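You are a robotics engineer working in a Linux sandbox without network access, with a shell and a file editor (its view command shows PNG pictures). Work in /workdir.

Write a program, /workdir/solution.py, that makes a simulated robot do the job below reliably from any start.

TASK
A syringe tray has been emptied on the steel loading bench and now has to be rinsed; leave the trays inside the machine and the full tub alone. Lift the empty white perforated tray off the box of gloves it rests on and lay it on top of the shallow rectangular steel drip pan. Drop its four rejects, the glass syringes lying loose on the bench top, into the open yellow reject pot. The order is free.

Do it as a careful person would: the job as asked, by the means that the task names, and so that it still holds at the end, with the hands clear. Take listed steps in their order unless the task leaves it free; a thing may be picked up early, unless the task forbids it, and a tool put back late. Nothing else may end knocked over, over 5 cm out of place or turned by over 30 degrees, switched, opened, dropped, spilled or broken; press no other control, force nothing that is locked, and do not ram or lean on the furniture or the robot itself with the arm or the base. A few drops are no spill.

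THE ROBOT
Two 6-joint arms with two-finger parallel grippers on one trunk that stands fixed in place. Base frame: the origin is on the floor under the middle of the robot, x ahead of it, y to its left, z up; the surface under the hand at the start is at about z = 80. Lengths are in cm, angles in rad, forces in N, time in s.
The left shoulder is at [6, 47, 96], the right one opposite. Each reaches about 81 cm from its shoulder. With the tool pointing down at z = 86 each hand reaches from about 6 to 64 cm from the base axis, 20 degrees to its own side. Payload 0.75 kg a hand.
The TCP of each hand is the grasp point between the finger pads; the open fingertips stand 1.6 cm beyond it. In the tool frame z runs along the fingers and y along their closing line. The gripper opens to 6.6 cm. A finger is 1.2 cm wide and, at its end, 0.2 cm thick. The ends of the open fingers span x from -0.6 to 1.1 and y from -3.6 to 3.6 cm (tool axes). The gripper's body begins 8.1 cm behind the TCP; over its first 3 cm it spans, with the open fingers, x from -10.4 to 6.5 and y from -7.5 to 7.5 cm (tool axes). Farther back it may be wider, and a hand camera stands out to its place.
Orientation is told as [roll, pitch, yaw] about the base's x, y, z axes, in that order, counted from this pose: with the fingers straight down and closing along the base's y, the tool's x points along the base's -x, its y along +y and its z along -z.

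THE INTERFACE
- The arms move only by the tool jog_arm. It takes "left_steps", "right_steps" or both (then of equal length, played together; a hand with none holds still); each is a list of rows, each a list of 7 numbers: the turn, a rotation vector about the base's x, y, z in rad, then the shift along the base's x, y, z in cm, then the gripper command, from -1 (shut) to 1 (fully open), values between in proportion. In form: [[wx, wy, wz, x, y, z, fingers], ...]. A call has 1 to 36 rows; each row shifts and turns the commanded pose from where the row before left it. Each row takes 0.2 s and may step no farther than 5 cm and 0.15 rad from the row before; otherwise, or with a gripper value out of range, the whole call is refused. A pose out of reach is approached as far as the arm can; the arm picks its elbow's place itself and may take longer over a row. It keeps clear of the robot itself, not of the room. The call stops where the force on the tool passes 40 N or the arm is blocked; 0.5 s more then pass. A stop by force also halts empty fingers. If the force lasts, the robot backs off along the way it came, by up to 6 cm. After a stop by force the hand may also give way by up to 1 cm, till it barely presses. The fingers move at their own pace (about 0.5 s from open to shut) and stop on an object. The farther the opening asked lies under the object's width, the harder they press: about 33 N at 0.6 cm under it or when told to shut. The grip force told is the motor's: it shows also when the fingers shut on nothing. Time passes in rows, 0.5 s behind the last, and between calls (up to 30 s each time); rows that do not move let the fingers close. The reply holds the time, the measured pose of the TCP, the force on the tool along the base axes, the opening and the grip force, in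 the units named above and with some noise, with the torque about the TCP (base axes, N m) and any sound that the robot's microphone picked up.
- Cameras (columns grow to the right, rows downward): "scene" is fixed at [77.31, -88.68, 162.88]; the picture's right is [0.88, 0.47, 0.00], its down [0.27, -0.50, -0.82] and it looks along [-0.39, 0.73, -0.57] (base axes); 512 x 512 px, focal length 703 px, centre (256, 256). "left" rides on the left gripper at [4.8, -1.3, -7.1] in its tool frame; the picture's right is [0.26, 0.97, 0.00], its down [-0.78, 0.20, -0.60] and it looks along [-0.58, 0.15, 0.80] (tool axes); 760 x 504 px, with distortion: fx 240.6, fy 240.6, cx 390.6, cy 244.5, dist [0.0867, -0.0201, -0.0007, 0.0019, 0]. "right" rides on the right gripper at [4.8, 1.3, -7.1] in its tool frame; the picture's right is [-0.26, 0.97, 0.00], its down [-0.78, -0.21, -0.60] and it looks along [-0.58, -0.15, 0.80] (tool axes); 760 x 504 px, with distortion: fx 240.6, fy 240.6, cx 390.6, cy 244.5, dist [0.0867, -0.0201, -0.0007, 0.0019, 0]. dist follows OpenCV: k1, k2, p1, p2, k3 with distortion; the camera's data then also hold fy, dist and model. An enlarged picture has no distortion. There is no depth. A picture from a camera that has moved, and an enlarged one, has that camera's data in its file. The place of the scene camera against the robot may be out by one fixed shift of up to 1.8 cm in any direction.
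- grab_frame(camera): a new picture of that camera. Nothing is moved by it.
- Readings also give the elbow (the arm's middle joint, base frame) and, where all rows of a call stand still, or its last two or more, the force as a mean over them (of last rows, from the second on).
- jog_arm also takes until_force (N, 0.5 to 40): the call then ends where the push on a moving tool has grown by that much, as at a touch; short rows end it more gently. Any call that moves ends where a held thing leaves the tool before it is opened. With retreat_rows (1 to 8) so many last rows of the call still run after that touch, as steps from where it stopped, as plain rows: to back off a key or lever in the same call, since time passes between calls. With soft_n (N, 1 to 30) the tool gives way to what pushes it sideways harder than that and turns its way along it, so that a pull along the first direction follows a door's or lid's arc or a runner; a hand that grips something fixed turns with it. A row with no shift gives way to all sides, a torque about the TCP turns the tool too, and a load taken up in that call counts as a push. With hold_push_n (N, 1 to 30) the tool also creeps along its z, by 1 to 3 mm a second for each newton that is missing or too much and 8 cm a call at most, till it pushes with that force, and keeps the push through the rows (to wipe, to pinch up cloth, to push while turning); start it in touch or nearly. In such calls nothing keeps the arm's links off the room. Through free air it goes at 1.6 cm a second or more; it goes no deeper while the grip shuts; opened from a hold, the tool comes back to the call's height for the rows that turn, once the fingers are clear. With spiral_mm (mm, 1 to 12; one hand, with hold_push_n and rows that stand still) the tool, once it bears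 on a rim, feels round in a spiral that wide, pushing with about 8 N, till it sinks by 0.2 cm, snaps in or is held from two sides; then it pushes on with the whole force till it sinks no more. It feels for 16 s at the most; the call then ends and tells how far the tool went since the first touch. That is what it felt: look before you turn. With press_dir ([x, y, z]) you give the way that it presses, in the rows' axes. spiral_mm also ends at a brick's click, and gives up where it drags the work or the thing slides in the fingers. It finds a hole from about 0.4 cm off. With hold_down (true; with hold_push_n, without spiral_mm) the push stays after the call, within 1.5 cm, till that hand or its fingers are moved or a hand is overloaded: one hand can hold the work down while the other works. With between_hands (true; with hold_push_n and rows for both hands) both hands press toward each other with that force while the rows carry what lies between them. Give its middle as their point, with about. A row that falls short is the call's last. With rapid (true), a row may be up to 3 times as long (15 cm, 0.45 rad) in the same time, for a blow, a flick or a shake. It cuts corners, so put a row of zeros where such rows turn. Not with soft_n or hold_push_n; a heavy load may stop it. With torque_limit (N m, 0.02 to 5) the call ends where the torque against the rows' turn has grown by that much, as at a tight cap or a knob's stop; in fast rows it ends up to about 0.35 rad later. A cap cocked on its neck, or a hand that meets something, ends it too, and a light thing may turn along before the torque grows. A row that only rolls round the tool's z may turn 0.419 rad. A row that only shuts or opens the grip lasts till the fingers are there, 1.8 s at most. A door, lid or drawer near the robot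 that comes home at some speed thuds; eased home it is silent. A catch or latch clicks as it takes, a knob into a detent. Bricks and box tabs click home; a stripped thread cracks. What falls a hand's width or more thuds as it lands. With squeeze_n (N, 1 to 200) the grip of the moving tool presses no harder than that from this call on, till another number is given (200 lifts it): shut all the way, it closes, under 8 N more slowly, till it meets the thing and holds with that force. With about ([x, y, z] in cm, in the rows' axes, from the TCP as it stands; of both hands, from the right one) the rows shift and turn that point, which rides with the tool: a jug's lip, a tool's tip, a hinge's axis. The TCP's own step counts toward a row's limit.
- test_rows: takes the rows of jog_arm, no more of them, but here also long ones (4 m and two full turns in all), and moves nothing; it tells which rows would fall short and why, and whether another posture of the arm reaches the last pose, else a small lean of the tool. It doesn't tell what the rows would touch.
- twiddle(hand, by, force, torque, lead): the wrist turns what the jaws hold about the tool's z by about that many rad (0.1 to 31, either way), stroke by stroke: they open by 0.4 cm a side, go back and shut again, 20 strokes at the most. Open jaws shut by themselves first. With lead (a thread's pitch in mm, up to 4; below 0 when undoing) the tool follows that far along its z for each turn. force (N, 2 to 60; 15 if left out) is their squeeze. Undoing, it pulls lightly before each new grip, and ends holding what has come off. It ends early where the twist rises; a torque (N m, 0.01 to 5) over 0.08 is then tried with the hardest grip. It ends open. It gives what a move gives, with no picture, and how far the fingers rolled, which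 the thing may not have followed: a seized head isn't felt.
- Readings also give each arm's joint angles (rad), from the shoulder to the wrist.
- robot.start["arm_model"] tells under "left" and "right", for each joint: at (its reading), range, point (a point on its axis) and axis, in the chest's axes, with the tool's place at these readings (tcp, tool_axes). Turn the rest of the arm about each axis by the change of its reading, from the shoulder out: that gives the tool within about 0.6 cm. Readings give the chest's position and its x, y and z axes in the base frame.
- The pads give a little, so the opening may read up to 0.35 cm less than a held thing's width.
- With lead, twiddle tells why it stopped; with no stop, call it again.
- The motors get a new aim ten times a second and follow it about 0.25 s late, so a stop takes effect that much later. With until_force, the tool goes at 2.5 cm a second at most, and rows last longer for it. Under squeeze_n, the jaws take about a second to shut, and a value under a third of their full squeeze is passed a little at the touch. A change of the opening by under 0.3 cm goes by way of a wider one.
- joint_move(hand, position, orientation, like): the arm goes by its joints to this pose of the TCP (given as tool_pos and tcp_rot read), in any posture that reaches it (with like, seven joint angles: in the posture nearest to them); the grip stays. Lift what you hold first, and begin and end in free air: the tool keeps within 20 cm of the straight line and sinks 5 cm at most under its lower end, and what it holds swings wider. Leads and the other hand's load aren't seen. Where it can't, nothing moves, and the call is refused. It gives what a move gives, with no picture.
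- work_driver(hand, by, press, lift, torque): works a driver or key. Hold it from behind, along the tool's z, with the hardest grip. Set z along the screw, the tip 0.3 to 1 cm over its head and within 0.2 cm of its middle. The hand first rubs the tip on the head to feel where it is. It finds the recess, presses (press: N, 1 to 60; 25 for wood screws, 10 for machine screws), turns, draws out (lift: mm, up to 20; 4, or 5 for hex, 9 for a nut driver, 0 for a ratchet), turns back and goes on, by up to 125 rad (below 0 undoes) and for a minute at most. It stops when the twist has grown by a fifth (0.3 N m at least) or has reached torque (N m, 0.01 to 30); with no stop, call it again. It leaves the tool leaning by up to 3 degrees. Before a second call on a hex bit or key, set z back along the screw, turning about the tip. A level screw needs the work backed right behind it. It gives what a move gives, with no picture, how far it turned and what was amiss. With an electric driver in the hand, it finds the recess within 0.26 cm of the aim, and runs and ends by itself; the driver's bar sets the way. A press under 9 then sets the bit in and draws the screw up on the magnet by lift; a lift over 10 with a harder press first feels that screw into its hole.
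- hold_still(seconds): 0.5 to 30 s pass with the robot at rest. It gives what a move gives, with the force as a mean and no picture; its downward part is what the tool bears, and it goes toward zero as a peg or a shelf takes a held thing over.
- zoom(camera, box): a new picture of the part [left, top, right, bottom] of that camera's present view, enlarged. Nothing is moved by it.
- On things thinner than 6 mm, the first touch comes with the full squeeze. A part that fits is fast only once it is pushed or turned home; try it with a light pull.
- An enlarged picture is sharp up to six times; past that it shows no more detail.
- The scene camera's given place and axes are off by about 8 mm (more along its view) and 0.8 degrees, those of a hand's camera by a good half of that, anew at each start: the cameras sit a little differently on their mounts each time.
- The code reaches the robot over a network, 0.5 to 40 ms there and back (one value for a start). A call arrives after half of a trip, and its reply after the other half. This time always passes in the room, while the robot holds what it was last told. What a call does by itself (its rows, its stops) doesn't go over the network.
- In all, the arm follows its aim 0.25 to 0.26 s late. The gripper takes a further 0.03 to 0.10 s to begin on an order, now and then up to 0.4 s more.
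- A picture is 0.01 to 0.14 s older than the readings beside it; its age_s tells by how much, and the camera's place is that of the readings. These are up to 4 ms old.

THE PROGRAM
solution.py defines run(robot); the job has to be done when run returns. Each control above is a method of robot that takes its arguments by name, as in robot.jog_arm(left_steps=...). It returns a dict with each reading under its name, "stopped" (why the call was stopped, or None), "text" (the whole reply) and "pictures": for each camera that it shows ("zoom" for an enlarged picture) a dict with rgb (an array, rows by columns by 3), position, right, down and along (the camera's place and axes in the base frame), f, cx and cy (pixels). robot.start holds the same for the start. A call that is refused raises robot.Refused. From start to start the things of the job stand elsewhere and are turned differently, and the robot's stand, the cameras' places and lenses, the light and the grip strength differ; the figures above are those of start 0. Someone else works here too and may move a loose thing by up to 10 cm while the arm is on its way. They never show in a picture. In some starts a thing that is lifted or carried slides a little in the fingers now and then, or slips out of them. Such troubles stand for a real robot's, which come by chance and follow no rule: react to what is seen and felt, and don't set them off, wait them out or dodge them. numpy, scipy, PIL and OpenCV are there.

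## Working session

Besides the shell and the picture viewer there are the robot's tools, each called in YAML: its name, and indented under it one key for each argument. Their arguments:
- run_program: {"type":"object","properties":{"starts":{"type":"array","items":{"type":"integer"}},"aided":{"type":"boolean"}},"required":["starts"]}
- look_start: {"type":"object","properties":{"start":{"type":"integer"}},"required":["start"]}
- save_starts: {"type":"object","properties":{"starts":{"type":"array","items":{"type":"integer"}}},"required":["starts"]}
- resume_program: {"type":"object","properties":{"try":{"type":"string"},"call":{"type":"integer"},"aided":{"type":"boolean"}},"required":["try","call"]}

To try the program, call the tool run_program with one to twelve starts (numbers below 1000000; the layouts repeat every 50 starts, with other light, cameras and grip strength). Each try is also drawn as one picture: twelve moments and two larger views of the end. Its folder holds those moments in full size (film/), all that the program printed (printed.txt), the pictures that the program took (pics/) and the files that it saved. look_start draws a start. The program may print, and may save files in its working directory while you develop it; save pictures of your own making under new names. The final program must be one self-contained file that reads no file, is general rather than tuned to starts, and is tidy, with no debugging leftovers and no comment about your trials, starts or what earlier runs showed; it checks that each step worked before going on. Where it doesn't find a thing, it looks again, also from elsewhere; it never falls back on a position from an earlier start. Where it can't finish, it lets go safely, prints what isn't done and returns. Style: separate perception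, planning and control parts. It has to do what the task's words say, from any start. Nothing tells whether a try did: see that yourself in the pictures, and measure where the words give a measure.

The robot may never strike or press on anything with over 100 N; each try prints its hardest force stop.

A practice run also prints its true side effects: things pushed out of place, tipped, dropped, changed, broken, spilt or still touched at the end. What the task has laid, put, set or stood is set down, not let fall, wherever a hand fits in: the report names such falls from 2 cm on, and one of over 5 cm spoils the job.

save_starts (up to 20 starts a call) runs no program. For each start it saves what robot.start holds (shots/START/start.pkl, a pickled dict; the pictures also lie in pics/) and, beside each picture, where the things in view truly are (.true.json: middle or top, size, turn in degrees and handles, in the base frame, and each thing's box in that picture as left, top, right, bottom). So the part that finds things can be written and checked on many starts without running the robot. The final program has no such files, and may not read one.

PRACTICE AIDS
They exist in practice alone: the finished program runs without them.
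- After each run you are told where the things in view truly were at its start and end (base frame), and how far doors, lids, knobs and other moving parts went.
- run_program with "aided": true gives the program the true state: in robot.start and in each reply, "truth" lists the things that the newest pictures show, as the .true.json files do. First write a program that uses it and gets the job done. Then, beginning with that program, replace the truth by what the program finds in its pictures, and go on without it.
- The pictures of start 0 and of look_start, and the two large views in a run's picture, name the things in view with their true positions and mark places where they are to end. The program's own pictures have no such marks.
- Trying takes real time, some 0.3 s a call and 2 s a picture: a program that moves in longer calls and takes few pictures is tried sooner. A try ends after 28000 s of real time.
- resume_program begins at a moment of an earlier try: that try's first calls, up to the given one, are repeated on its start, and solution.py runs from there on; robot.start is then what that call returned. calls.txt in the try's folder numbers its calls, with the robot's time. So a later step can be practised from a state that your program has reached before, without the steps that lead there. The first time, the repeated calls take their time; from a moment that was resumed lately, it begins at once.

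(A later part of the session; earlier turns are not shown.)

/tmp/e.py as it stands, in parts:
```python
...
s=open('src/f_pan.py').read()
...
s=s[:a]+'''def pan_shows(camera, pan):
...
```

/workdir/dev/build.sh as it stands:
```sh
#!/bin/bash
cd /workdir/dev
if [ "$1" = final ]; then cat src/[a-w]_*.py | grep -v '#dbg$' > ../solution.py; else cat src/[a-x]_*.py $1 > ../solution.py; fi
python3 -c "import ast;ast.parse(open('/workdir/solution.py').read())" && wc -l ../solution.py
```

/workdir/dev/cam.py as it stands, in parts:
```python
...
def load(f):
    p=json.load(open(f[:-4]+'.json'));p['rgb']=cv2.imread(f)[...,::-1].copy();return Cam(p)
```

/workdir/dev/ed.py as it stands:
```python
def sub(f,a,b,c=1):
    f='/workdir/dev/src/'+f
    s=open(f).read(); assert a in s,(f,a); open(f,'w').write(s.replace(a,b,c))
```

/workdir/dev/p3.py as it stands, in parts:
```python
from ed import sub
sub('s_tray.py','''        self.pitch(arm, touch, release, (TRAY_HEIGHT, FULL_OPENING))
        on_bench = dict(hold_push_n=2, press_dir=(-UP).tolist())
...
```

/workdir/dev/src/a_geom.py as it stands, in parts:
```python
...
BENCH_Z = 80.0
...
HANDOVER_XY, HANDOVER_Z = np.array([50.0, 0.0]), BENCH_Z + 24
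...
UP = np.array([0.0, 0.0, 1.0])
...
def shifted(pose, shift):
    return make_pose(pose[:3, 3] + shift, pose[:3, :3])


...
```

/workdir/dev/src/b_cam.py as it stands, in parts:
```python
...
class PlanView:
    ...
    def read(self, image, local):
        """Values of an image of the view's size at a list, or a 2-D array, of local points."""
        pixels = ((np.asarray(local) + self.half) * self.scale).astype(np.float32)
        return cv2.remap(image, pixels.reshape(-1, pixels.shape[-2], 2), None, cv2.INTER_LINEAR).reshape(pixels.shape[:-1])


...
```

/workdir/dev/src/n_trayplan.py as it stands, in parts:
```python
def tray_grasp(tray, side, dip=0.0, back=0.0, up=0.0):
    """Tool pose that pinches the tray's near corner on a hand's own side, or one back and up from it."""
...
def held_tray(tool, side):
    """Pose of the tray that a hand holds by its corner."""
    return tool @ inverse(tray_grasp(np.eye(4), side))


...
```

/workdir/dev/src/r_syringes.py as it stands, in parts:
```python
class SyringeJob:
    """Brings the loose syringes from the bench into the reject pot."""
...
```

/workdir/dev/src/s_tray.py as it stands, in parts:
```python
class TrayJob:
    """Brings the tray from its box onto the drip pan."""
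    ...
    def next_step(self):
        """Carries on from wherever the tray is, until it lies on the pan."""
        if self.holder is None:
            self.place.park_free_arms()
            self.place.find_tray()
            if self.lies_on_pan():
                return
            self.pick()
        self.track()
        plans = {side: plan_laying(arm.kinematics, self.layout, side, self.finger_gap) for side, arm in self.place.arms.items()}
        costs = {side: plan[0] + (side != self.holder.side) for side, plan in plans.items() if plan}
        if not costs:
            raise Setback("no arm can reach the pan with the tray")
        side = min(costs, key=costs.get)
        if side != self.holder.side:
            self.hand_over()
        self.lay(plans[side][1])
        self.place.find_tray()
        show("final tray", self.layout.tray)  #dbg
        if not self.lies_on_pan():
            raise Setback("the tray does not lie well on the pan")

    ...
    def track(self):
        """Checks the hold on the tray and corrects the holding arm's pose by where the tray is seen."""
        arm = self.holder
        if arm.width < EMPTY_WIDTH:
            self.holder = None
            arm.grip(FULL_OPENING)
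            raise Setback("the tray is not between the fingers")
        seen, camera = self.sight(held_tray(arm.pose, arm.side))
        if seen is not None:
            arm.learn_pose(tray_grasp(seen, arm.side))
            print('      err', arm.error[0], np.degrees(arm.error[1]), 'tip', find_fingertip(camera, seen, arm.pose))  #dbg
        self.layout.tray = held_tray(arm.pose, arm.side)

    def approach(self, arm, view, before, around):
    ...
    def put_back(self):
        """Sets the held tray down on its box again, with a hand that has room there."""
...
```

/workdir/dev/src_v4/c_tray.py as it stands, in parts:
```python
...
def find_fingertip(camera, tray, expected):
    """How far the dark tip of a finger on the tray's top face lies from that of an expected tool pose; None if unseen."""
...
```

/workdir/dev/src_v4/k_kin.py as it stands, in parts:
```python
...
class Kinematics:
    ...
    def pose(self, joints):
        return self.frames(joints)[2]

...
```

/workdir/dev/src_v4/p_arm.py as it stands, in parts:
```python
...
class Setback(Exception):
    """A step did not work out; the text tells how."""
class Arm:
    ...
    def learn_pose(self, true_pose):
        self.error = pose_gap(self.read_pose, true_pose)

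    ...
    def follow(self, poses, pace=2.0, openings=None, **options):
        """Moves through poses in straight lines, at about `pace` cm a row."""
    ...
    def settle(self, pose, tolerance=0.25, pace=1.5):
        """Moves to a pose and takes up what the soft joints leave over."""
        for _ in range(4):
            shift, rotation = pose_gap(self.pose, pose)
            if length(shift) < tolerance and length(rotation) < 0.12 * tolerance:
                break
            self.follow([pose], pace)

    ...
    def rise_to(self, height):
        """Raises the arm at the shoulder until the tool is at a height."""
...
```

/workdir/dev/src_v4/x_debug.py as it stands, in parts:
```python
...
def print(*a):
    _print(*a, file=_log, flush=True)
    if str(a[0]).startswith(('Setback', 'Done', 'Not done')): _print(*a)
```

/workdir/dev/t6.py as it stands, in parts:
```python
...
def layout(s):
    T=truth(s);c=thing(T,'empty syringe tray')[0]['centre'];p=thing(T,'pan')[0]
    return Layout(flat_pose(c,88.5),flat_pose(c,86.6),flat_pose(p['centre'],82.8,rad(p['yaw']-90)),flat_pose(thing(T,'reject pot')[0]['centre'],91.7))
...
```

run_program:
  starts: [2005,38,2009,2010,2011,2012,2013,2014,2015,2016,2017,2018]

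```text
start 2005: the program ran to its end; ended at 285 s after 188 calls; force stops 0; side effects: none; picture: runs/020_start2005/film.png
truly, at the start (base frame, cm): empty syringe tray middle [52.0, 18.0, 87.5], turned -90.0 degrees; steel drip pan middle [52.6, -18.7, 81.4], turned -174.0 degrees; sound sample syringe middle [25.9, -8.0, 80.5], turned -90.0 degrees; reject pot middle [29.0, 7.8, 85.9], turned 5.0 degrees; sound sample syringe middle [25.9, -13.0, 80.5], turned -90.0 degrees; sound sample syringe middle [25.9, -18.0, 80.5], turned -90.0 degrees; cracked sample syringe middle [25.9, -23.0, 80.5], turned -90.0 degrees; sponge middle [51.0, 45.0, 81.6]; tip cap middle [22.5, -23.0, 80.4], turned -90.0 degrees; tip cap middle [22.5, -18.0, 80.4], turned -90.0 degrees; tip cap middle [22.5, -13.0, 80.4], turned -90.0 degrees; magnifying glass middle [51.5, 64.5, 80.9], turned -85.0 degrees; tip cap middle [22.5, -8.0, 80.4], turned -90.0 degrees; box of nitrile gloves middle [52.0, 18.0, 83.3], turned 0.0 degrees; batch card middle [63.0, 67.0, 80.0], turned -86.0 degrees; tare button middle [69.4, 34.2, 81.9], slid to -0.0 (shut 0.0, open 0.2)
truly, at the end (base frame, cm): empty syringe tray middle [52.3, -18.6, 83.7], turned -62.0 degrees; steel drip pan middle [52.6, -18.7, 81.4], turned -174.0 degrees; reject pot middle [29.1, 7.9, 85.9], turned 5.0 degrees; magnifying glass middle [51.5, 64.5, 80.9], turned -85.0 degrees; sponge middle [51.0, 45.0, 81.6]
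truly, parts that move: tare button slides from 0 (shut) to 2 (open) mm: -0 at the start, -0 to -0 on the way, -0 at the end; left bench drawer slides from 0 (shut) to 340 (open) mm: 0 at the start, 0 to 0 on the way, 0 at the end; right bench drawer slides from 0 (shut) to 340 (open) mm: 0 at the start, 0 to 0 on the way, 0 at the end
Done.

start 38: the program ran to its end; ended at 399 s after 232 calls; force stops 1, the hardest at 40 N; side effects: none; picture: runs/020_start38/film.png
truly, at the start (base frame, cm): empty syringe tray middle [52.0, 28.0, 87.5], turned -90.0 degrees; steel drip pan middle [48.3, -10.2, 81.4], turned 128.0 degrees; sound sample syringe middle [25.9, 2.0, 80.5], turned -90.0 degrees; reject pot middle [31.1, 22.7, 85.9], turned -169.0 degrees; sound sample syringe middle [25.9, -3.0, 80.5], turned -90.0 degrees; sound sample syringe middle [25.9, -8.0, 80.5], turned -90.0 degrees; cracked sample syringe middle [25.9, -13.0, 80.5], turned -90.0 degrees; tip cap middle [22.5, -8.0, 80.4], turned -90.0 degrees; tip cap middle [22.5, -13.0, 80.4], turned -90.0 degrees; tip cap middle [22.5, -3.0, 80.4], turned -90.0 degrees; tip cap middle [22.5, 2.0, 80.4], turned -90.0 degrees; box of nitrile gloves middle [52.0, 28.0, 83.3], turned 0.0 degrees; right bench drawer middle [37.8, -14.8, 67.3], slid to 0.0 (shut 0.0, open 34.0)
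truly, at the end (base frame, cm): empty syringe tray middle [48.6, -10.1, 83.7], turned -82.0 degrees; steel drip pan middle [48.3, -10.2, 81.4], turned 128.0 degrees; reject pot middle [31.1, 22.7, 85.9], turned -169.0 degrees; sponge middle [51.0, 55.0, 81.6]; magnifying glass middle [51.5, 74.5, 80.9], turned -85.0 degrees
truly, parts that move: right bench drawer slides from 0 (shut) to 340 (open) mm: 0 at the start, 0 to 0 on the way, 0 at the end; tare button slides from 0 (shut) to 2 (open) mm: -0 at the start, -0 to -0 on the way, -0 at the end
Setback: the right arm was held up: stopped in row 2 (right hand): the force on the tool passed its limit at 40 N (the readings are from after the stop); the commanded pose is now the measured one
Setback: the pot is out of the right arm's reach
Done.

start 2009: the program ran to its end; ended at 235 s after 159 calls; force stops 0; side effects: none; picture: runs/020_start2009/film.png
truly, at the start (base frame, cm): empty syringe tray middle [52.0, 23.0, 87.5], turned -90.0 degrees; steel drip pan middle [50.0, -11.9, 81.4], turned -28.0 degrees; sound sample syringe middle [25.9, -3.0, 80.5], turned -90.0 degrees; reject pot middle [28.8, 20.9, 85.9], turned 123.0 degrees; sound sample syringe middle [25.9, -8.0, 80.5], turned -90.0 degrees; sound sample syringe middle [25.9, -13.0, 80.5], turned -90.0 degrees; cracked sample syringe middle [25.9, -18.0, 80.5], turned -90.0 degrees; tip cap middle [22.5, -18.0, 80.4], turned -90.0 degrees; tip cap middle [22.5, -13.0, 80.4], turned -90.0 degrees; tip cap middle [22.5, -8.0, 80.4], turned -90.0 degrees; magnifying glass middle [51.5, 69.5, 80.9], turned -85.0 degrees; tip cap middle [22.5, -3.0, 80.4], turned -90.0 degrees; sponge middle [51.0, 50.0, 81.6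]; batch card middle [63.0, 72.0, 80.0], turned -86.0 degrees; left bench drawer middle [37.8, 69.0, 67.3], slid to 0.0 (shut 0.0, open 34.0); wiping cloth middle [57.8, 91.8, 80.1]
truly, at the end (base frame, cm): empty syringe tray middle [50.0, -11.3, 83.7], turned -82.0 degrees; steel drip pan middle [50.0, -11.9, 81.4], turned -28.0 degrees; reject pot middle [28.8, 21.0, 85.9], turned 123.0 degrees; sponge middle [51.0, 50.0, 81.6]; magnifying glass middle [51.5, 69.5, 80.9], turned -85.0 degrees; batch card middle [63.0, 72.0, 80.0], turned -86.0 degrees; left bench drawer middle [37.8, 69.0, 67.3], slid to 0.0 (shut 0.0, open 34.0); tare button middle [69.4, 39.2, 81.9], slid to -0.0 (shut 0.0, open 0.2); box of nitrile gloves middle [52.0, 23.0, 83.3], turned 0.0 degrees; ink pad middle [78.5, 69.0, 80.8], turned -90.0 degrees
truly, parts that move: left bench drawer slides from 0 (shut) to 340 (open) mm: 0 at the start, 0 to 0 on the way, 0 at the end; tare button slides from 0 (shut) to 2 (open) mm: -0 at the start, -0 to -0 on the way, -0 at the end; right bench drawer slides from 0 (shut) to 340 (open) mm: 0 at the start, 0 to 0 on the way, 0 at the end
Done.

start 2010: the program ran to its end; ended at 265 s after 180 calls; force stops 0; side effects: none; picture: runs/020_start2010/film.png
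truly, at the start (base frame, cm): empty syringe tray middle [52.0, 28.0, 87.5], turned -90.0 degrees; steel drip pan middle [46.7, -7.9, 81.4], turned 178.0 degrees; sound sample syringe middle [25.9, 2.0, 80.5], turned -90.0 degrees; reject pot middle [32.8, 20.2, 85.9], turned 21.0 degrees; sound sample syringe middle [25.9, -3.0, 80.5], turned -90.0 degrees; sound sample syringe middle [25.9, -8.0, 80.5], turned -90.0 degrees; cracked sample syringe middle [25.9, -13.0, 80.5], turned -90.0 degrees; tip cap middle [22.5, -13.0, 80.4], turned -90.0 degrees; tip cap middle [22.5, -8.0, 80.4], turned -90.0 degrees; tip cap middle [22.5, -3.0, 80.4], turned -90.0 degrees; tip cap middle [22.5, 2.0, 80.4], turned -90.0 degrees; magnifying glass middle [51.5, 74.5, 80.9], turned -85.0 degrees; sponge middle [51.0, 55.0, 81.6]; batch card middle [63.0, 77.0, 80.0], turned -86.0 degrees; right bench drawer middle [37.8, -14.8, 67.3], slid to 0.0 (shut 0.0, open 34.0)
truly, at the end (base frame, cm): empty syringe tray middle [47.1, -7.4, 83.7], turned -71.0 degrees; steel drip pan middle [46.7, -7.9, 81.4], turned 178.0 degrees; reject pot middle [32.8, 20.3, 85.9], turned 21.0 degrees; sponge middle [51.0, 55.0, 81.6]
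truly, parts that move: right bench drawer slides from 0 (shut) to 340 (open) mm: 0 at the start, 0 to 0 on the way, 0 at the end; tare button slides from 0 (shut) to 2 (open) mm: -0 at the start, -0 to -0 on the way, -0 at the end
Done.

start 2011: the program ran to its end; ended at 378 s after 221 calls; force stops 0; side effects: none; picture: runs/020_start2011/film.png
truly, at the start (base frame, cm): empty syringe tray middle [57.0, 28.0, 87.5], turned -90.0 degrees; steel drip pan middle [47.8, -7.9, 81.4], turned 73.0 degrees; sound sample syringe middle [30.9, 2.0, 80.5], turned -90.0 degrees; reject pot middle [32.3, 23.7, 85.9], turned 80.0 degrees; sound sample syringe middle [30.9, -3.0, 80.5], turned -90.0 degrees; sound sample syringe middle [30.9, -8.0, 80.5], turned -90.0 degrees; cracked sample syringe middle [30.9, -13.0, 80.5], turned -90.0 degrees; tip cap middle [27.5, -8.0, 80.4], turned -90.0 degrees; tip cap middle [27.5, -3.0, 80.4], turned -90.0 degrees; tip cap middle [27.5, -13.0, 80.4], turned -90.0 degrees; tip cap middle [27.5, 2.0, 80.4], turned -90.0 degrees; magnifying glass middle [56.5, 74.5, 80.9], turned -85.0 degrees; sponge middle [56.0, 55.0, 81.6]; left bench drawer middle [42.9, 74.0, 67.3], slid to 0.0 (shut 0.0, open 34.0)
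truly, at the end (base frame, cm): empty syringe tray middle [47.5, -7.8, 83.7], turned -73.0 degrees; steel drip pan middle [47.8, -7.9, 81.4], turned 73.0 degrees; reject pot middle [32.3, 23.7, 85.9], turned 80.0 degrees; sponge middle [56.0, 55.0, 81.6]
truly, parts that move: left bench drawer slides from 0 (shut) to 340 (open) mm: 0 at the start, 0 to 0 on the way, 0 at the end; right bench drawer slides from 0 (shut) to 340 (open) mm: 0 at the start, 0 to 0 on the way, 0 at the end; tare button slides from 0 (shut) to 2 (open) mm: -0 at the start, -0 to -0 on the way, -0 at the end
Done.

start 2012: the program ran to its end; ended at 301 s after 180 calls; force stops 0; side effects: none; picture: runs/020_start2012/film.png
truly, at the start (base frame, cm): empty syringe tray middle [57.0, 28.0, 87.5], turned -90.0 degrees; steel drip pan middle [56.5, -13.7, 81.4], turned 135.0 degrees; sound sample syringe middle [30.9, 2.0, 80.5], turned -90.0 degrees; reject pot middle [32.3, 22.7, 85.9], turned -90.0 degrees; sound sample syringe middle [30.9, -3.0, 80.5], turned -90.0 degrees; sound sample syringe middle [30.9, -8.0, 80.5], turned -90.0 degrees; cracked sample syringe middle [30.9, -13.0, 80.5], turned -90.0 degrees; tip cap middle [27.5, -13.0, 80.4], turned -90.0 degrees; tip cap middle [27.5, -8.0, 80.4], turned -90.0 degrees; tip cap middle [27.5, -3.0, 80.4], turned -90.0 degrees; tip cap middle [27.5, 2.0, 80.4], turned -90.0 degrees; sponge middle [56.0, 55.0, 81.6]; magnifying glass middle [56.5, 74.5, 80.9], turned -85.0 degrees
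truly, at the end (base frame, cm): empty syringe tray middle [55.6, -12.8, 83.7], turned -70.0 degrees; steel drip pan middle [56.5, -13.7, 81.4], turned 135.0 degrees; reject pot middle [32.3, 22.7, 85.9], turned -90.0 degrees
truly, parts that move: left bench drawer slides from 0 (shut) to 340 (open) mm: 0 at the start, 0 to 0 on the way, 0 at the end; right bench drawer slides from 0 (shut) to 340 (open) mm: 0 at the start, 0 to 0 on the way, 0 at the end; tare button slides from 0 (shut) to 2 (open) mm: -0 at the start, -0 to -0 on the way, -0 at the end
Done.

start 2013: the program ran to its end; ended at 267 s after 182 calls; force stops 0; side effects: none; picture: runs/020_start2013/film.png
truly, at the start (base frame, cm): empty syringe tray middle [52.0, 28.0, 87.5], turned -90.0 degrees; steel drip pan middle [54.2, 5.5, 81.4], turned 151.0 degrees; sound sample syringe middle [25.9, 2.0, 80.5], turned -90.0 degrees; reject pot middle [28.3, 18.8, 85.9], turned 147.0 degrees; sound sample syringe middle [25.9, -3.0, 80.5], turned -90.0 degrees; sound sample syringe middle [25.9, -8.0, 80.5], turned -90.0 degrees; cracked sample syringe middle [25.9, -13.0, 80.5], turned -90.0 degrees; tip cap middle [22.5, -8.0, 80.4], turned -90.0 degrees; tip cap middle [22.5, -3.0, 80.4], turned -90.0 degrees; tip cap middle [22.5, -13.0, 80.4], turned -90.0 degrees; tip cap middle [22.5, 2.0, 80.4], turned -90.0 degrees; box of nitrile gloves middle [52.0, 28.0, 83.3], turned 0.0 degrees
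truly, at the end (base frame, cm): empty syringe tray middle [54.5, 5.6, 83.7], turned -89.0 degrees; steel drip pan middle [54.2, 5.5, 81.4], turned 151.0 degrees; reject pot middle [28.3, 18.8, 85.9], turned 147.0 degrees; sponge middle [51.0, 55.0, 81.6]
truly, parts that move: tare button slides from 0 (shut) to 2 (open) mm: -0 at the start, -0 to -0 on the way, -0 at the end; right bench drawer slides from 0 (shut) to 340 (open) mm: 0 at the start, 0 to 0 on the way, 0 at the end
Done.

start 2014: the program ran to its end; ended at 277 s after 191 calls; force stops 0; side effects: none; picture: runs/020_start2014/film.png
truly, at the start (base frame, cm): empty syringe tray middle [52.0, 23.0, 87.5], turned -90.0 degrees; steel drip pan middle [45.3, -2.5, 81.4], turned -129.0 degrees; sound sample syringe middle [25.9, -3.0, 80.5], turned -90.0 degrees; reject pot middle [30.1, 19.5, 85.9], turned 176.0 degrees; sound sample syringe middle [25.9, -8.0, 80.5], turned -90.0 degrees; sound sample syringe middle [25.9, -13.0, 80.5], turned -90.0 degrees; cracked sample syringe middle [25.9, -18.0, 80.5], turned -90.0 degrees; tip cap middle [22.5, -13.0, 80.4], turned -90.0 degrees; tip cap middle [22.5, -8.0, 80.4], turned -90.0 degrees; tip cap middle [22.5, -18.0, 80.4], turned -90.0 degrees; tip cap middle [22.5, -3.0, 80.4], turned -90.0 degrees; box of nitrile gloves middle [52.0, 23.0, 83.3], turned 0.0 degrees
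truly, at the end (base frame, cm): empty syringe tray middle [45.1, -3.0, 83.7], turned -87.0 degrees; steel drip pan middle [45.3, -2.5, 81.4], turned -129.0 degrees; reject pot middle [30.2, 19.6, 85.9], turned 176.0 degrees
truly, parts that move: left bench drawer slides from 0 (shut) to 340 (open) mm: 0 at the start, 0 to 0 on the way, 0 at the end; tare button slides from 0 (shut) to 2 (open) mm: -0 at the start, -0 to -0 on the way, -0 at the end; right bench drawer slides from 0 (shut) to 340 (open) mm: 0 at the start, 0 to 0 on the way, 0 at the end
Done.

start 2015: the program ran to its end; ended at 270 s after 182 calls; force stops 0; side effects: none; picture: runs/020_start2015/film.png
truly, at the start (base frame, cm): empty syringe tray middle [52.0, 18.0, 87.5], turned -90.0 degrees; steel drip pan middle [47.2, -1.9, 81.4], turned 69.0 degrees; sound sample syringe middle [25.9, -8.0, 80.5], turned -90.0 degrees; reject pot middle [27.2, 8.6, 85.9], turned 103.0 degrees; sound sample syringe middle [25.9, -13.0, 80.5], turned -90.0 degrees; sound sample syringe middle [25.9, -18.0, 80.5], turned -90.0 degrees; cracked sample syringe middle [25.9, -23.0, 80.5], turned -90.0 degrees; tip cap middle [22.5, -23.0, 80.4], turned -90.0 degrees; tip cap middle [22.5, -18.0, 80.4], turned -90.0 degrees; tip cap middle [22.5, -13.0, 80.4], turned -90.0 degrees; tip cap middle [22.5, -8.0, 80.4], turned -90.0 degrees; box of nitrile gloves middle [52.0, 18.0, 83.3], turned 0.0 degrees
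truly, at the end (base frame, cm): empty syringe tray middle [46.7, -2.8, 83.7], turned -89.0 degrees; steel drip pan middle [47.2, -1.9, 81.4], turned 69.0 degrees; reject pot middle [27.2, 8.6, 85.9], turned 103.0 degrees; sponge middle [51.0, 45.0, 81.6]
truly, parts that move: tare button slides from 0 (shut) to 2 (open) mm: -0 at the start, -0 to -0 on the way, -0 at the end; right bench drawer slides from 0 (shut) to 340 (open) mm: 0 at the start, 0 to 0 on the way, 0 at the end; left bench drawer slides from 0 (shut) to 340 (open) mm: 0 at the start, 0 to 0 on the way, 0 at the end
Done.

start 2016: the program ran to its end; ended at 268 s after 184 calls; force stops 0; side effects: none; picture: runs/020_start2016/film.png
truly, at the start (base frame, cm): empty syringe tray middle [52.0, 23.0, 87.5], turned -90.0 degrees; steel drip pan middle [55.3, 2.5, 81.4], turned -32.0 degrees; sound sample syringe middle [25.9, -3.0, 80.5], turned -90.0 degrees; reject pot middle [28.3, 17.3, 85.9], turned -131.0 degrees; sound sample syringe middle [25.9, -8.0, 80.5], turned -90.0 degrees; sound sample syringe middle [25.9, -13.0, 80.5], turned -90.0 degrees; cracked sample syringe middle [25.9, -18.0, 80.5], turned -90.0 degrees; tip cap middle [22.5, -13.0, 80.4], turned -90.0 degrees; tip cap middle [22.5, -8.0, 80.4], turned -90.0 degrees; tip cap middle [22.5, -18.0, 80.4], turned -90.0 degrees; tip cap middle [22.5, -3.0, 80.4], turned -90.0 degrees; magnifying glass middle [51.5, 69.5, 80.9], turned -85.0 degrees; sponge middle [51.0, 50.0, 81.6]; batch card middle [63.0, 72.0, 80.0], turned -86.0 degrees; wiping cloth middle [57.8, 91.8, 80.1]
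truly, at the end (base frame, cm): empty syringe tray middle [55.4, 2.9, 83.7], turned -90.0 degrees; steel drip pan middle [55.3, 2.5, 81.4], turned -32.0 degrees; reject pot middle [28.3, 17.3, 85.9], turned -131.0 degrees; magnifying glass middle [51.5, 69.5, 80.9], turned -85.0 degrees; sponge middle [51.0, 50.0, 81.6]
truly, parts that move: tare button slides from 0 (shut) to 2 (open) mm: -0 at the start, -0 to -0 on the way, -0 at the end; right bench drawer slides from 0 (shut) to 340 (open) mm: 0 at the start, 0 to 0 on the way, 0 at the end
Done.

start 2017: the program ran to its end; ended at 278 s after 181 calls; force stops 0; side effects: none; picture: runs/020_start2017/film.png
truly, at the start (base frame, cm): empty syringe tray middle [52.0, 23.0, 87.5], turned -90.0 degrees; steel drip pan middle [56.4, -9.7, 81.4], turned 78.0 degrees; sound sample syringe middle [25.9, -3.0, 80.5], turned -90.0 degrees; reject pot middle [31.3, 7.4, 85.9], turned -132.0 degrees; sound sample syringe middle [25.9, -8.0, 80.5], turned -90.0 degrees; sound sample syringe middle [25.9, -13.0, 80.5], turned -90.0 degrees; cracked sample syringe middle [25.9, -18.0, 80.5], turned -90.0 degrees; tip cap middle [22.5, -13.0, 80.4], turned -90.0 degrees; tip cap middle [22.5, -8.0, 80.4], turned -90.0 degrees; tip cap middle [22.5, -18.0, 80.4], turned -90.0 degrees; tip cap middle [22.5, -3.0, 80.4], turned -90.0 degrees; magnifying glass middle [51.5, 69.5, 80.9], turned -85.0 degrees; sponge middle [51.0, 50.0, 81.6]; batch card middle [63.0, 72.0, 80.0], turned -86.0 degrees; wiping cloth middle [57.8, 91.8, 80.1]
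truly, at the end (base frame, cm): empty syringe tray middle [55.6, -10.9, 83.7], turned -77.0 degrees; steel drip pan middle [56.4, -9.7, 81.4], turned 78.0 degrees; reject pot middle [31.4, 7.5, 85.9], turned -132.0 degrees; sponge middle [51.0, 50.0, 81.6]; magnifying glass middle [51.5, 69.5, 80.9], turned -85.0 degrees
truly, parts that move: tare button slides from 0 (shut) to 2 (open) mm: -0 at the start, -0 to -0 on the way, -0 at the end; right bench drawer slides from 0 (shut) to 340 (open) mm: 0 at the start, 0 to 0 on the way, 0 at the end; left bench drawer slides from 0 (shut) to 340 (open) mm: 0 at the start, 0 to 0 on the way, 0 at the end
Done.

start 2018: the program ran to its end; ended at 269 s after 189 calls; force stops 0; side effects: none; picture: runs/020_start2018/film.png
truly, at the start (base frame, cm): empty syringe tray middle [52.0, 23.0, 87.5], turned -90.0 degrees; steel drip pan middle [52.9, -1.1, 81.4], turned 72.0 degrees; sound sample syringe middle [25.9, -3.0, 80.5], turned -90.0 degrees; reject pot middle [26.0, 9.4, 85.9], turned -5.0 degrees; sound sample syringe middle [25.9, -8.0, 80.5], turned -90.0 degrees; sound sample syringe middle [25.9, -13.0, 80.5], turned -90.0 degrees; cracked sample syringe middle [25.9, -18.0, 80.5], turned -90.0 degrees; tip cap middle [22.5, -13.0, 80.4], turned -90.0 degrees; tip cap middle [22.5, -8.0, 80.4], turned -90.0 degrees; tip cap middle [22.5, -18.0, 80.4], turned -90.0 degrees; tip cap middle [22.5, -3.0, 80.4], turned -90.0 degrees; magnifying glass middle [51.5, 69.5, 80.9], turned -85.0 degrees; sponge middle [51.0, 50.0, 81.6]; batch card middle [63.0, 72.0, 80.0], turned -86.0 degrees; wiping cloth middle [57.8, 91.8, 80.1]
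truly, at the end (base frame, cm): empty syringe tray middle [52.4, -1.8, 83.7], turned -87.0 degrees; steel drip pan middle [52.9, -1.1, 81.4], turned 72.0 degrees; reject pot middle [26.0, 9.4, 85.9], turned -5.0 degrees; sponge middle [51.0, 50.0, 81.6]; magnifying glass middle [51.5, 69.5, 80.9], turned -85.0 degrees
truly, parts that move: tare button slides from 0 (shut) to 2 (open) mm: -0 at the start, -0 to -0 on the way, -0 at the end; right bench drawer slides from 0 (shut) to 340 (open) mm: 0 at the start, 0 to 0 on the way, 0 at the end; left bench drawer slides from 0 (shut) to 340 (open) mm: 0 at the start, 0 to 0 on the way, 0 at the end
Done.
```

```bash
cd /workdir/dev; python3 summ3.py 020; grep -h "pan shows" ../runs/020*/log.txt; grep -E "take|drop|pot in hand|Setback" ../runs/020_start38/log.txt | cut -c1-140
```

```text
38 r [the right arm was held up: stopped in row 2 (right ] [the pot is out of the right arm's reach] l l l l L2.1 (-1.0) L2.21 (-0.0) -0.1 -0.1 -0.0 R1.69 (0.3) 0.3 0.3 0.3 0.3 0.3 F37 q0.53 Done.
2005 r r r r L2.21 (0.5) 0.7 0.7 0.7 R1.67 (1.0) R1.66 (-0.1) -0.2 3.1 N 1.9 0.4 F20 q1.29 Done.
2009 r r r r R2.14 (-0.3) -0.2 -0.3 -0.3 -0.2 -0.2 -0.2 F27 q0.93 Done.
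2010 r r r r L2.13 (-0.4) -0.2 -0.2 -0.2 R1.68 (-0.1) -0.1 -0.1 -0.1 -0.1 -0.1 F30 q0.95 Done.
2011 l l l r~ l L2.28 (-0.5) L2.31 (0.1) -0.0 0.1 0.1 R1.75 (-0.0) -0.1 -0.1 -0.1 -0.1 -0.1 F29 q0.79 Done.
2012 r l l l L2.14 (-1.0) L2.16 (-0.2) -0.1 -0.0 0.0 -0.0 -0.0 -0.0 F37 q0.65 Done.
2013 r r r r L2.11 (0.6) L2.14 (0.1) 0.0 0.0 0.0 R1.69 (0.4) 0.4 0.5 0.5 0.5 0.5 F27 q1.04 Done.
2014 r r r r L2.25 (0.3) 0.4 0.4 0.4 R1.86 (None) R1.67 (0.2) 0.2 0.2 0.2 0.2 0.2 F23 q1.09 Done.
2015 r r r r L2.22 (-0.2) -0.4 -0.4 -0.4 R1.67 (0.0) 0.0 0.1 0.0 0.0 0.0 F20 q1.27 Done.
2016 r r r r L2.25 (-0.9) L2.27 (-0.2) -0.1 -0.1 -0.1 R1.68 (-0.1) -0.1 -0.0 -0.0 -0.0 -0.0 F26 q1.08 Done.
2017 r r r r L2.25 (0.3) 0.3 0.3 0.3 R1.7 (-0.0) -0.0 0.3 0.2 0.2 0.3 F21 q1.22 Done.
2018 r r r r L2.38 (-0.3) L2.12 (-0.3) -0.3 -0.4 -0.4 R1.7 (0.2) 0.2 0.2 0.2 0.2 0.2 F21 q1.28 Done.
      pan shows [0.08 0.84 0.54 0.  ] 0.7955053502863104
      pan shows [0.83 0.96 0.49 0.08] 0.9167425401749149
      pan shows [0.72 0.08 0.33 0.8 ] 0.855035834842258
      pan shows [0.27 0.   0.43 0.94] 0.7308456103006998
      pan shows [0.85 0.48 0.   0.72] 0.8074980251124648
      pan shows [0.03 0.04 0.66 0.62] 0.7361434156244452
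      pan shows [0.   0.   0.52 0.38] 0.7719940117427281
      pan shows [0.   0.   0.68 0.23] 0.7828511340277535
      pan shows [0.24 0.   0.   0.67] 0.8391994329599234
      pan shows [0.   0.66 0.46 0.03] 0.7129633976862981
      pan shows [0.01 0.   0.59 0.28] 0.6850665000177198
      pan shows [0.05 0.   0.22 0.72] 0.7478943318128586
   take right [ 25.52 -12.24] [180.   0.   0.   0.] 3.2 None
   drop (np.float64(1.8115385476141157), (np.float64(1.2046422394807623), np.float64(0.6108652381980153), np.float64(1.0)))
      pot in hand (array([31.42, 23.48, 92.08]), array([0., 0., 0.]))
Setback: the right arm was held up: stopped in row 2 (right hand): the force on the tool passed its limit at 40 N (the readings are from aft
Setback: the pot is out of the right arm's reach
   take left [26.87 -0.32] [180.   0.   0.   0.] 3.2 None
   drop (np.float64(0.38647188144454114), (np.float64(-0.7877117075141488), np.float64(0.8726646259971648), np.float64(0.0)))
      pot in hand (array([29.9 , 22.45, 92.62]), array([0., 0., 0.]))
      pot in hand (array([31.9 , 20.92, 91.49]), array([0., 0., 0.]))
   take left [26.89 -5.18] [ 0. 15.  0.  0.] 3.2 None
   drop (np.float64(0.0), (np.float64(-0.8005227286504233), np.float64(1.0471975511965976), np.float64(0.0)))
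      pot in hand (array([31.99, 20.35, 91.8 ]), array([0., 0., 0.]))
      pot in hand (array([32.05, 21.22, 91.67]), array([0., 0., 0.]))
   take left [25.3  -7.32] [180.   0.   8.   0.] 3.2 None
   drop (np.float64(0.4388313117408633), (np.float64(-0.8039331250614336), np.float64(0.8726646259971648), np.float64(0.0)))
      pot in hand (array([32.19, 20.94, 91.91]), array([0., 0., 0.]))
      pot in hand (array([31.89, 20.95, 91.47]), array([0., 0., 0.]))
   take left [ 25.44 -12.03] [ 0. 15. 16.  0.] 3.2 None
   drop (np.float64(0.09842373651730618), (np.float64(-0.7998324494856606), np.float64(1.0471975511965976), np.float64(0.0)))
      pot in hand (array([31.89, 20.31, 91.73]), array([0., 0., 0.]))
      pot in hand (array([32.11, 21.27, 91.69]), array([0., 0., 0.]))
```

```bash
cd /workdir/dev; grep -l -i "left the tool" ../runs/*/log.txt ../runs/*/printed.txt 2>/dev/null; grep -h -o "Setback: [a-z' ]*" ../runs/01[5-9]*/log.txt ../runs/020*/log.txt | sort | uniq -c; cat > t34.py <<'E'
import glob,re,numpy as np
def nums(l): return [float(x) for x in re.findall(r'-?\d+\.?\d*(?:e-?\d+)?',l)]
for d in sorted(glob.glob('/workdir/runs/0[12]*_start*')):
    try: L=open(d+'/log.txt').read().split('\n')
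    except: continue
    S=[];cur=[]
    for l in L:
        if l.startswith('      syr '): cur.append(nums(l)[:3])
        elif cur: S.append(np.array(cur));cur=[]
    if not S: continue
    odd=[s for s in S if np.ptp(s[:,0])>1.6 or np.ptp((s[:,2]%360))>12]
    if odd and '~' not in open(d+'/log.txt').read(): print(d[14:],len(S),[o.round().tolist() for o in odd[:1]])
E
python3 t34.py
```

```text
../runs/017_start6/log.txt
../runs/017_start6/printed.txt
      1 Setback: the fingers missed the tray
      5 Setback: the left arm was held up
      3 Setback: the left hand's camera does not see the pot
     14 Setback: the pan is nowhere to be seen
      1 Setback: the pot has been moved
     11 Setback: the pot is not where it was seen
      1 Setback: the pot is out of the right arm's reach
      8 Setback: the right arm was held up
      4 Setback: the right hand's camera does not see the tray
     10 Setback: the syringe is not where it was seen
      1 Setback: the tray is not between the fingers
      4 Setback: things have been moved
014_start5 12 [[[25.0, -6.0, 183.0], [26.0, -16.0, 182.0], [31.0, 12.0, 179.0], [26.0, -11.0, 183.0]]]
016_start15 12 [[[28.0, 10.0, 170.0], [24.0, -8.0, 178.0], [24.0, -13.0, 178.0], [24.0, -18.0, 178.0], [24.0, -23.0, 178.0]]]
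016_start17 12 [[[27.0, -12.0, 182.0], [27.0, -7.0, 183.0], [27.0, -17.0, 182.0], [26.0, -2.0, 183.0], [38.0, 9.0, 187.0], [35.0, 10.0, 171.0]]]
016_start21 16 [[[32.0, 11.0, 179.0], [24.0, -3.0, 178.0], [23.0, -12.0, 176.0], [23.0, -8.0, 177.0], [23.0, -17.0, 176.0]]]
017_start1023 12 [[[25.0, -7.0, 182.0], [27.0, -3.0, 0.0]]]
017_start1029 12 [[[24.0, -14.0, 173.0], [25.0, -9.0, 173.0], [27.0, -9.0, 348.0]]]
017_start1032 24 [[[25.0, -9.0, 178.0], [25.0, -13.0, 0.0]]]
019_start2003 4 [[[30.0, -8.0, 174.0], [30.0, -3.0, 175.0], [29.0, -13.0, 174.0], [31.0, 2.0, 175.0]]]
019_start2004 6 [[[32.0, -13.0, 179.0], [37.0, -4.0, 180.0]]]
```

```bash
cd /workdir/dev; grep -B9 -A3 -i "left the tool" ../runs/017_start6/log.txt | cut -c1-330 | head -40; grep -A2 -E "^      syr" ../runs/019_start2004/log.txt | grep -E "syr|take" | cut -c1-120
```

```text
   r t=213.4 n=3  p=[49.73  6.54 85.31] w=6.6 gf=0.0 F=[ 2.  5. -9.] q=[ 0.91  0.9   1.38  0.2  -0.45  1.48] 
   r t=214.3 n=2  p=[50.05  6.54 86.07] w=6.6 gf=0.0 F=[ 2.  3. -9.] q=[ 0.91  0.89  1.38  0.23 -0.45  1.46] 
   r t=215.9 n=4 {'squeeze_n': 200} p=[50.32  6.83 88.1 ] w=1.92 gf=32.3 F=[-3. -4. -3.] q=[ 0.91  0.86  1.37  0.22 -0.46  1.46] 
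      scene tray (array([55.9 , 17.86, 88.88]), array([-3.8,  0.2, -0.9]))
      tip [-0.06 -0.33  0.02] -0.2875478889203204
   r t=219.4 n=13  p=[51.45  7.54 95.37] w=1.76 gf=33.1 F=[ -1.  -0. -11.] q=[ 0.9   0.79  1.32  0.21 -0.46  1.47] 
      scene tray (array([56.98, 18.78, 95.29]), array([-7.1,  2.5, -0.4]))
      err [-2.96  1.74  0.54] [-6.31 -4.26  2.54] tip [-0.66 -0.93  0.15]
   r t=221.7 n=6  p=[ 50.88   6.47 103.98] w=0.0 gf=25.1 F=[14. 16. -4.] q=[ 0.9   0.66  1.37  0.21 -0.52  1.52] 
   r t=222.4 n=3  p=[ 50.75   6.53 103.93] w=0.0 gf=25.2 F=[-5. -5. -0.] q=[ 0.9   0.66  1.37  0.21 -0.52  1.52] ['stopped in row 1 (right hand): the held thing left the tool; the commanded pose is now the measured one']
Setback: the right arm was held up: stopped in row 1 (right hand): the held thing left the tool; the commanded pose is now the measured one
   r t=223.9 n=3  p=[ 50.76   6.53 103.87] w=6.63 gf=0.1 F=[-4. -2. -2.] q=[ 0.9   0.66  1.37  0.2  -0.52  1.52] 
Setback: the tray is not between the fingers
   r t=230.0 n=27  p=[ 47.09 -59.64 125.59] w=6.63 gf=0.0 F=[12. -3.  2.] q=[-0.33 -0.39  2.14 -0.16 -0.43  0.15] 
      syr [32.49 -2.39] -180 0.043 0.35
      syr [ 32.3  -12.33] 178 0.04 0.42
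      syr [32.43 -7.4 ] 179 0.04 0.39
      syr [ 32.3  -17.24] 179 0.035 0.41
   take left [32.49 -2.39] [180.  15.   0.   0.] 3.2 None
      syr [32.39 -7.5 ] 179 0.041 0.39
      syr [ 32.35 -12.47] 178 0.038 0.42
      syr [ 32.27 -17.37] 179 0.034 0.43
   take left [32.39 -7.5 ] [180.  30.   8.   0.] 3.2 None
      syr [ 32.33 -12.43] 179 0.039 0.42
      syr [ 32.21 -17.34] 179 0.035 0.42
   take right [ 32.21 -17.34] [180.   0.   0.   0.] 3.2 [ 5.   13.34  0.  ]
      syr [ 31.74 -12.73] 179 0.04 0.4
      syr [36.87 -4.4 ] 180 0.034 0.29
   take left [36.87 -4.4 ] [ 0. 30.  0.  0.] 3.2 None
      syr [ 32.31 -12.47] 179 0.038 0.42
   take right [ 32.31 -12.47] [180.   0.   0.   0.] 3.2 [2.   8.47 0.  ]
      syr [34.13 -3.86] 180 0.041 0.35
   take left [34.13 -3.86] [180.  30.   0.   0.] 3.2 None
```

```bash
cd /workdir/dev; cat > /tmp/e.py <<'E'
from ed import sub
sub('s_tray.py','''        """Checks the hold on the tray and corrects the holding arm's pose by where the tray is seen."""
''','''        """Corrects the holding arm's pose by where the tray is seen; tells whether the tray is working out of the fingers."""
''')
sub('s_tray.py','''        if seen is not None:
            arm.learn_pose(tray_grasp(seen, arm.side))
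            print('      err', arm.error[0], np.degrees(arm.error[1]), 'tip', find_fingertip(camera, seen, arm.pose))  #dbg
        self.layout.tray = held_tray(arm.pose, arm.side)
''','''        offset = None
        if seen is not None:
            arm.learn_pose(tray_grasp(seen, arm.side))
            offset = find_fingertip(camera, seen, arm.pose)
            print('      err', arm.error[0], np.degrees(arm.error[1]), 'tip', offset)  #dbg
        self.layout.tray = held_tray(arm.pose, arm.side)
        return offset is not None and offset @ arm.pose[:3, 2] < -0.9
''')
sub('s_tray.py','''        self.track()
        arm.settle(tray_grasp(shifted(level, (HANDOVER_Z''','''        if self.track():
            self.put_back()
            raise Setback("the tray slides in the fingers")
        arm.settle(tray_grasp(shifted(level, (HANDOVER_Z''')
E
PYTHONPATH=. python3 /tmp/e.py; cat > e7.py <<'E'

# provoked troubles, chosen by the scene camera's place
def run(robot, _run=run):
    import json
    mode = MODES[int(abs(robot.start["pictures"]["scene"]["position"][0]) * 100) % len(MODES)]
    print('Setback MODE', mode)
    state = dict(n=0, fired=False)
    def lose(arm, back=7):
        state['fired'] = True
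        d = -arm.pose[:3, 2] * back
        try:
            robot.jog_arm(**{arm.side + '_steps': [[0, 0, 0, 0, 0, 0, 1]] + [[0, 0, 0, *map(float, d), 1]] + [[0] * 6 + [1]] * 2}, rapid=True)
            arm.readings.update(robot.jog_arm(**{arm.side + '_steps': [[0] * 6 + [-1]] * 4}))
        except Exception as e: print('Setback', e)
    if mode.startswith('t'):
        SyringeJob.run = lambda self: None
        track = TrayJob.track
        def patched(self):
            state['n'] += 1
            z = self.holder.pose[2, 3]
            if not state['fired']:
                if mode == 't_back':
                    state['fired'] = True
                    track(self)
                    return True
                if mode == 't_box':
                    self.holder.follow([shifted(self.holder.pose, (92 - z) * UP)], 1); lose(self.holder)
                if mode == 't_box2': lose(self.holder)
                if mode == 't_mid' and state['n'] == 4: lose(self.holder)
                if mode == 't_pan' and state['n'] > 3 and z < 95: lose(self.holder)
            return track(self)
        TrayJob.track = patched
    else:
        TrayJob.run = lambda self: None
        check = SyringeJob.check_hold
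        def patched(self):
            state['n'] += 1
            arm = self.holder
            if mode == 's_low' and state['n'] in (1, 6): lose(arm, 0)
            if mode == 's_mid' and state['n'] in (2, 11):
                arm.rise_to(BENCH_Z + 16); arm.follow([shifted(arm.pose, [1.5, 6, 0])]); lose(arm, 0)
            if mode == 's_view' and state['n'] in (3,): lose(arm, 0)
            if mode == 's_above' and state['n'] in (4,): lose(arm, 0)
            check(self)
        SyringeJob.check_hold = patched
    _run(robot)
E
python3 - <<'E'
import json,glob
for d in sorted(glob.glob('/workdir/runs/020_start*')):
    p=json.load(open(d+'/pics/000_scene.json'))['position'];print(d[14:],p,int(abs(p[0])*100))
E
```

```text
020_start2005 [-12.73, -38.01, 170.75] 1273
020_start2009 [-17.74, 89.53, 211.8] 1773
020_start2010 [111.04, 60.07, 151.02] 11104
020_start2011 [54.56, 98.84, 166.01] 5456
020_start2012 [138.73, 65.33, 182.73] 13872
020_start2013 [69.09, -50.08, 150.06] 6909
020_start2014 [92.23, -10.38, 156.29] 9223
020_start2015 [88.35, 6.21, 159.49] 8835
020_start2016 [101.97, 23.87, 174.18] 10197
020_start2017 [74.72, -53.48, 154.19] 7472
020_start2018 [88.15, 27.46, 181.3] 8815
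020_start38 [72.83, -53.19, 153.32] 7283
```

```bash
cd /workdir/dev; python3 - <<'E'
s=open('e7.py').read()
s=s.replace('MODES[int(abs(robot.start["pictures"]["scene"]["position"][0]) * 100) % len(MODES)]','MODES[min(MODES, key=lambda k: abs(k - abs(robot.start["pictures"]["scene"]["position"][0]) * 100))]')
s='''
MODES = {1273: 't_back', 1773: 't_box', 11104: 't_box2', 5456: 't_mid', 13872: 't_pan', 6909: 't_box', 9223: 's_low', 8835: 's_mid', 10197: 's_view', 7472: 's_above', 8815: 't_pan', 7283: 't_box2'}
'''+s
open('e7.py','w').write(s)
E
./build.sh e7.py
```

```text
1718 ../solution.py
```

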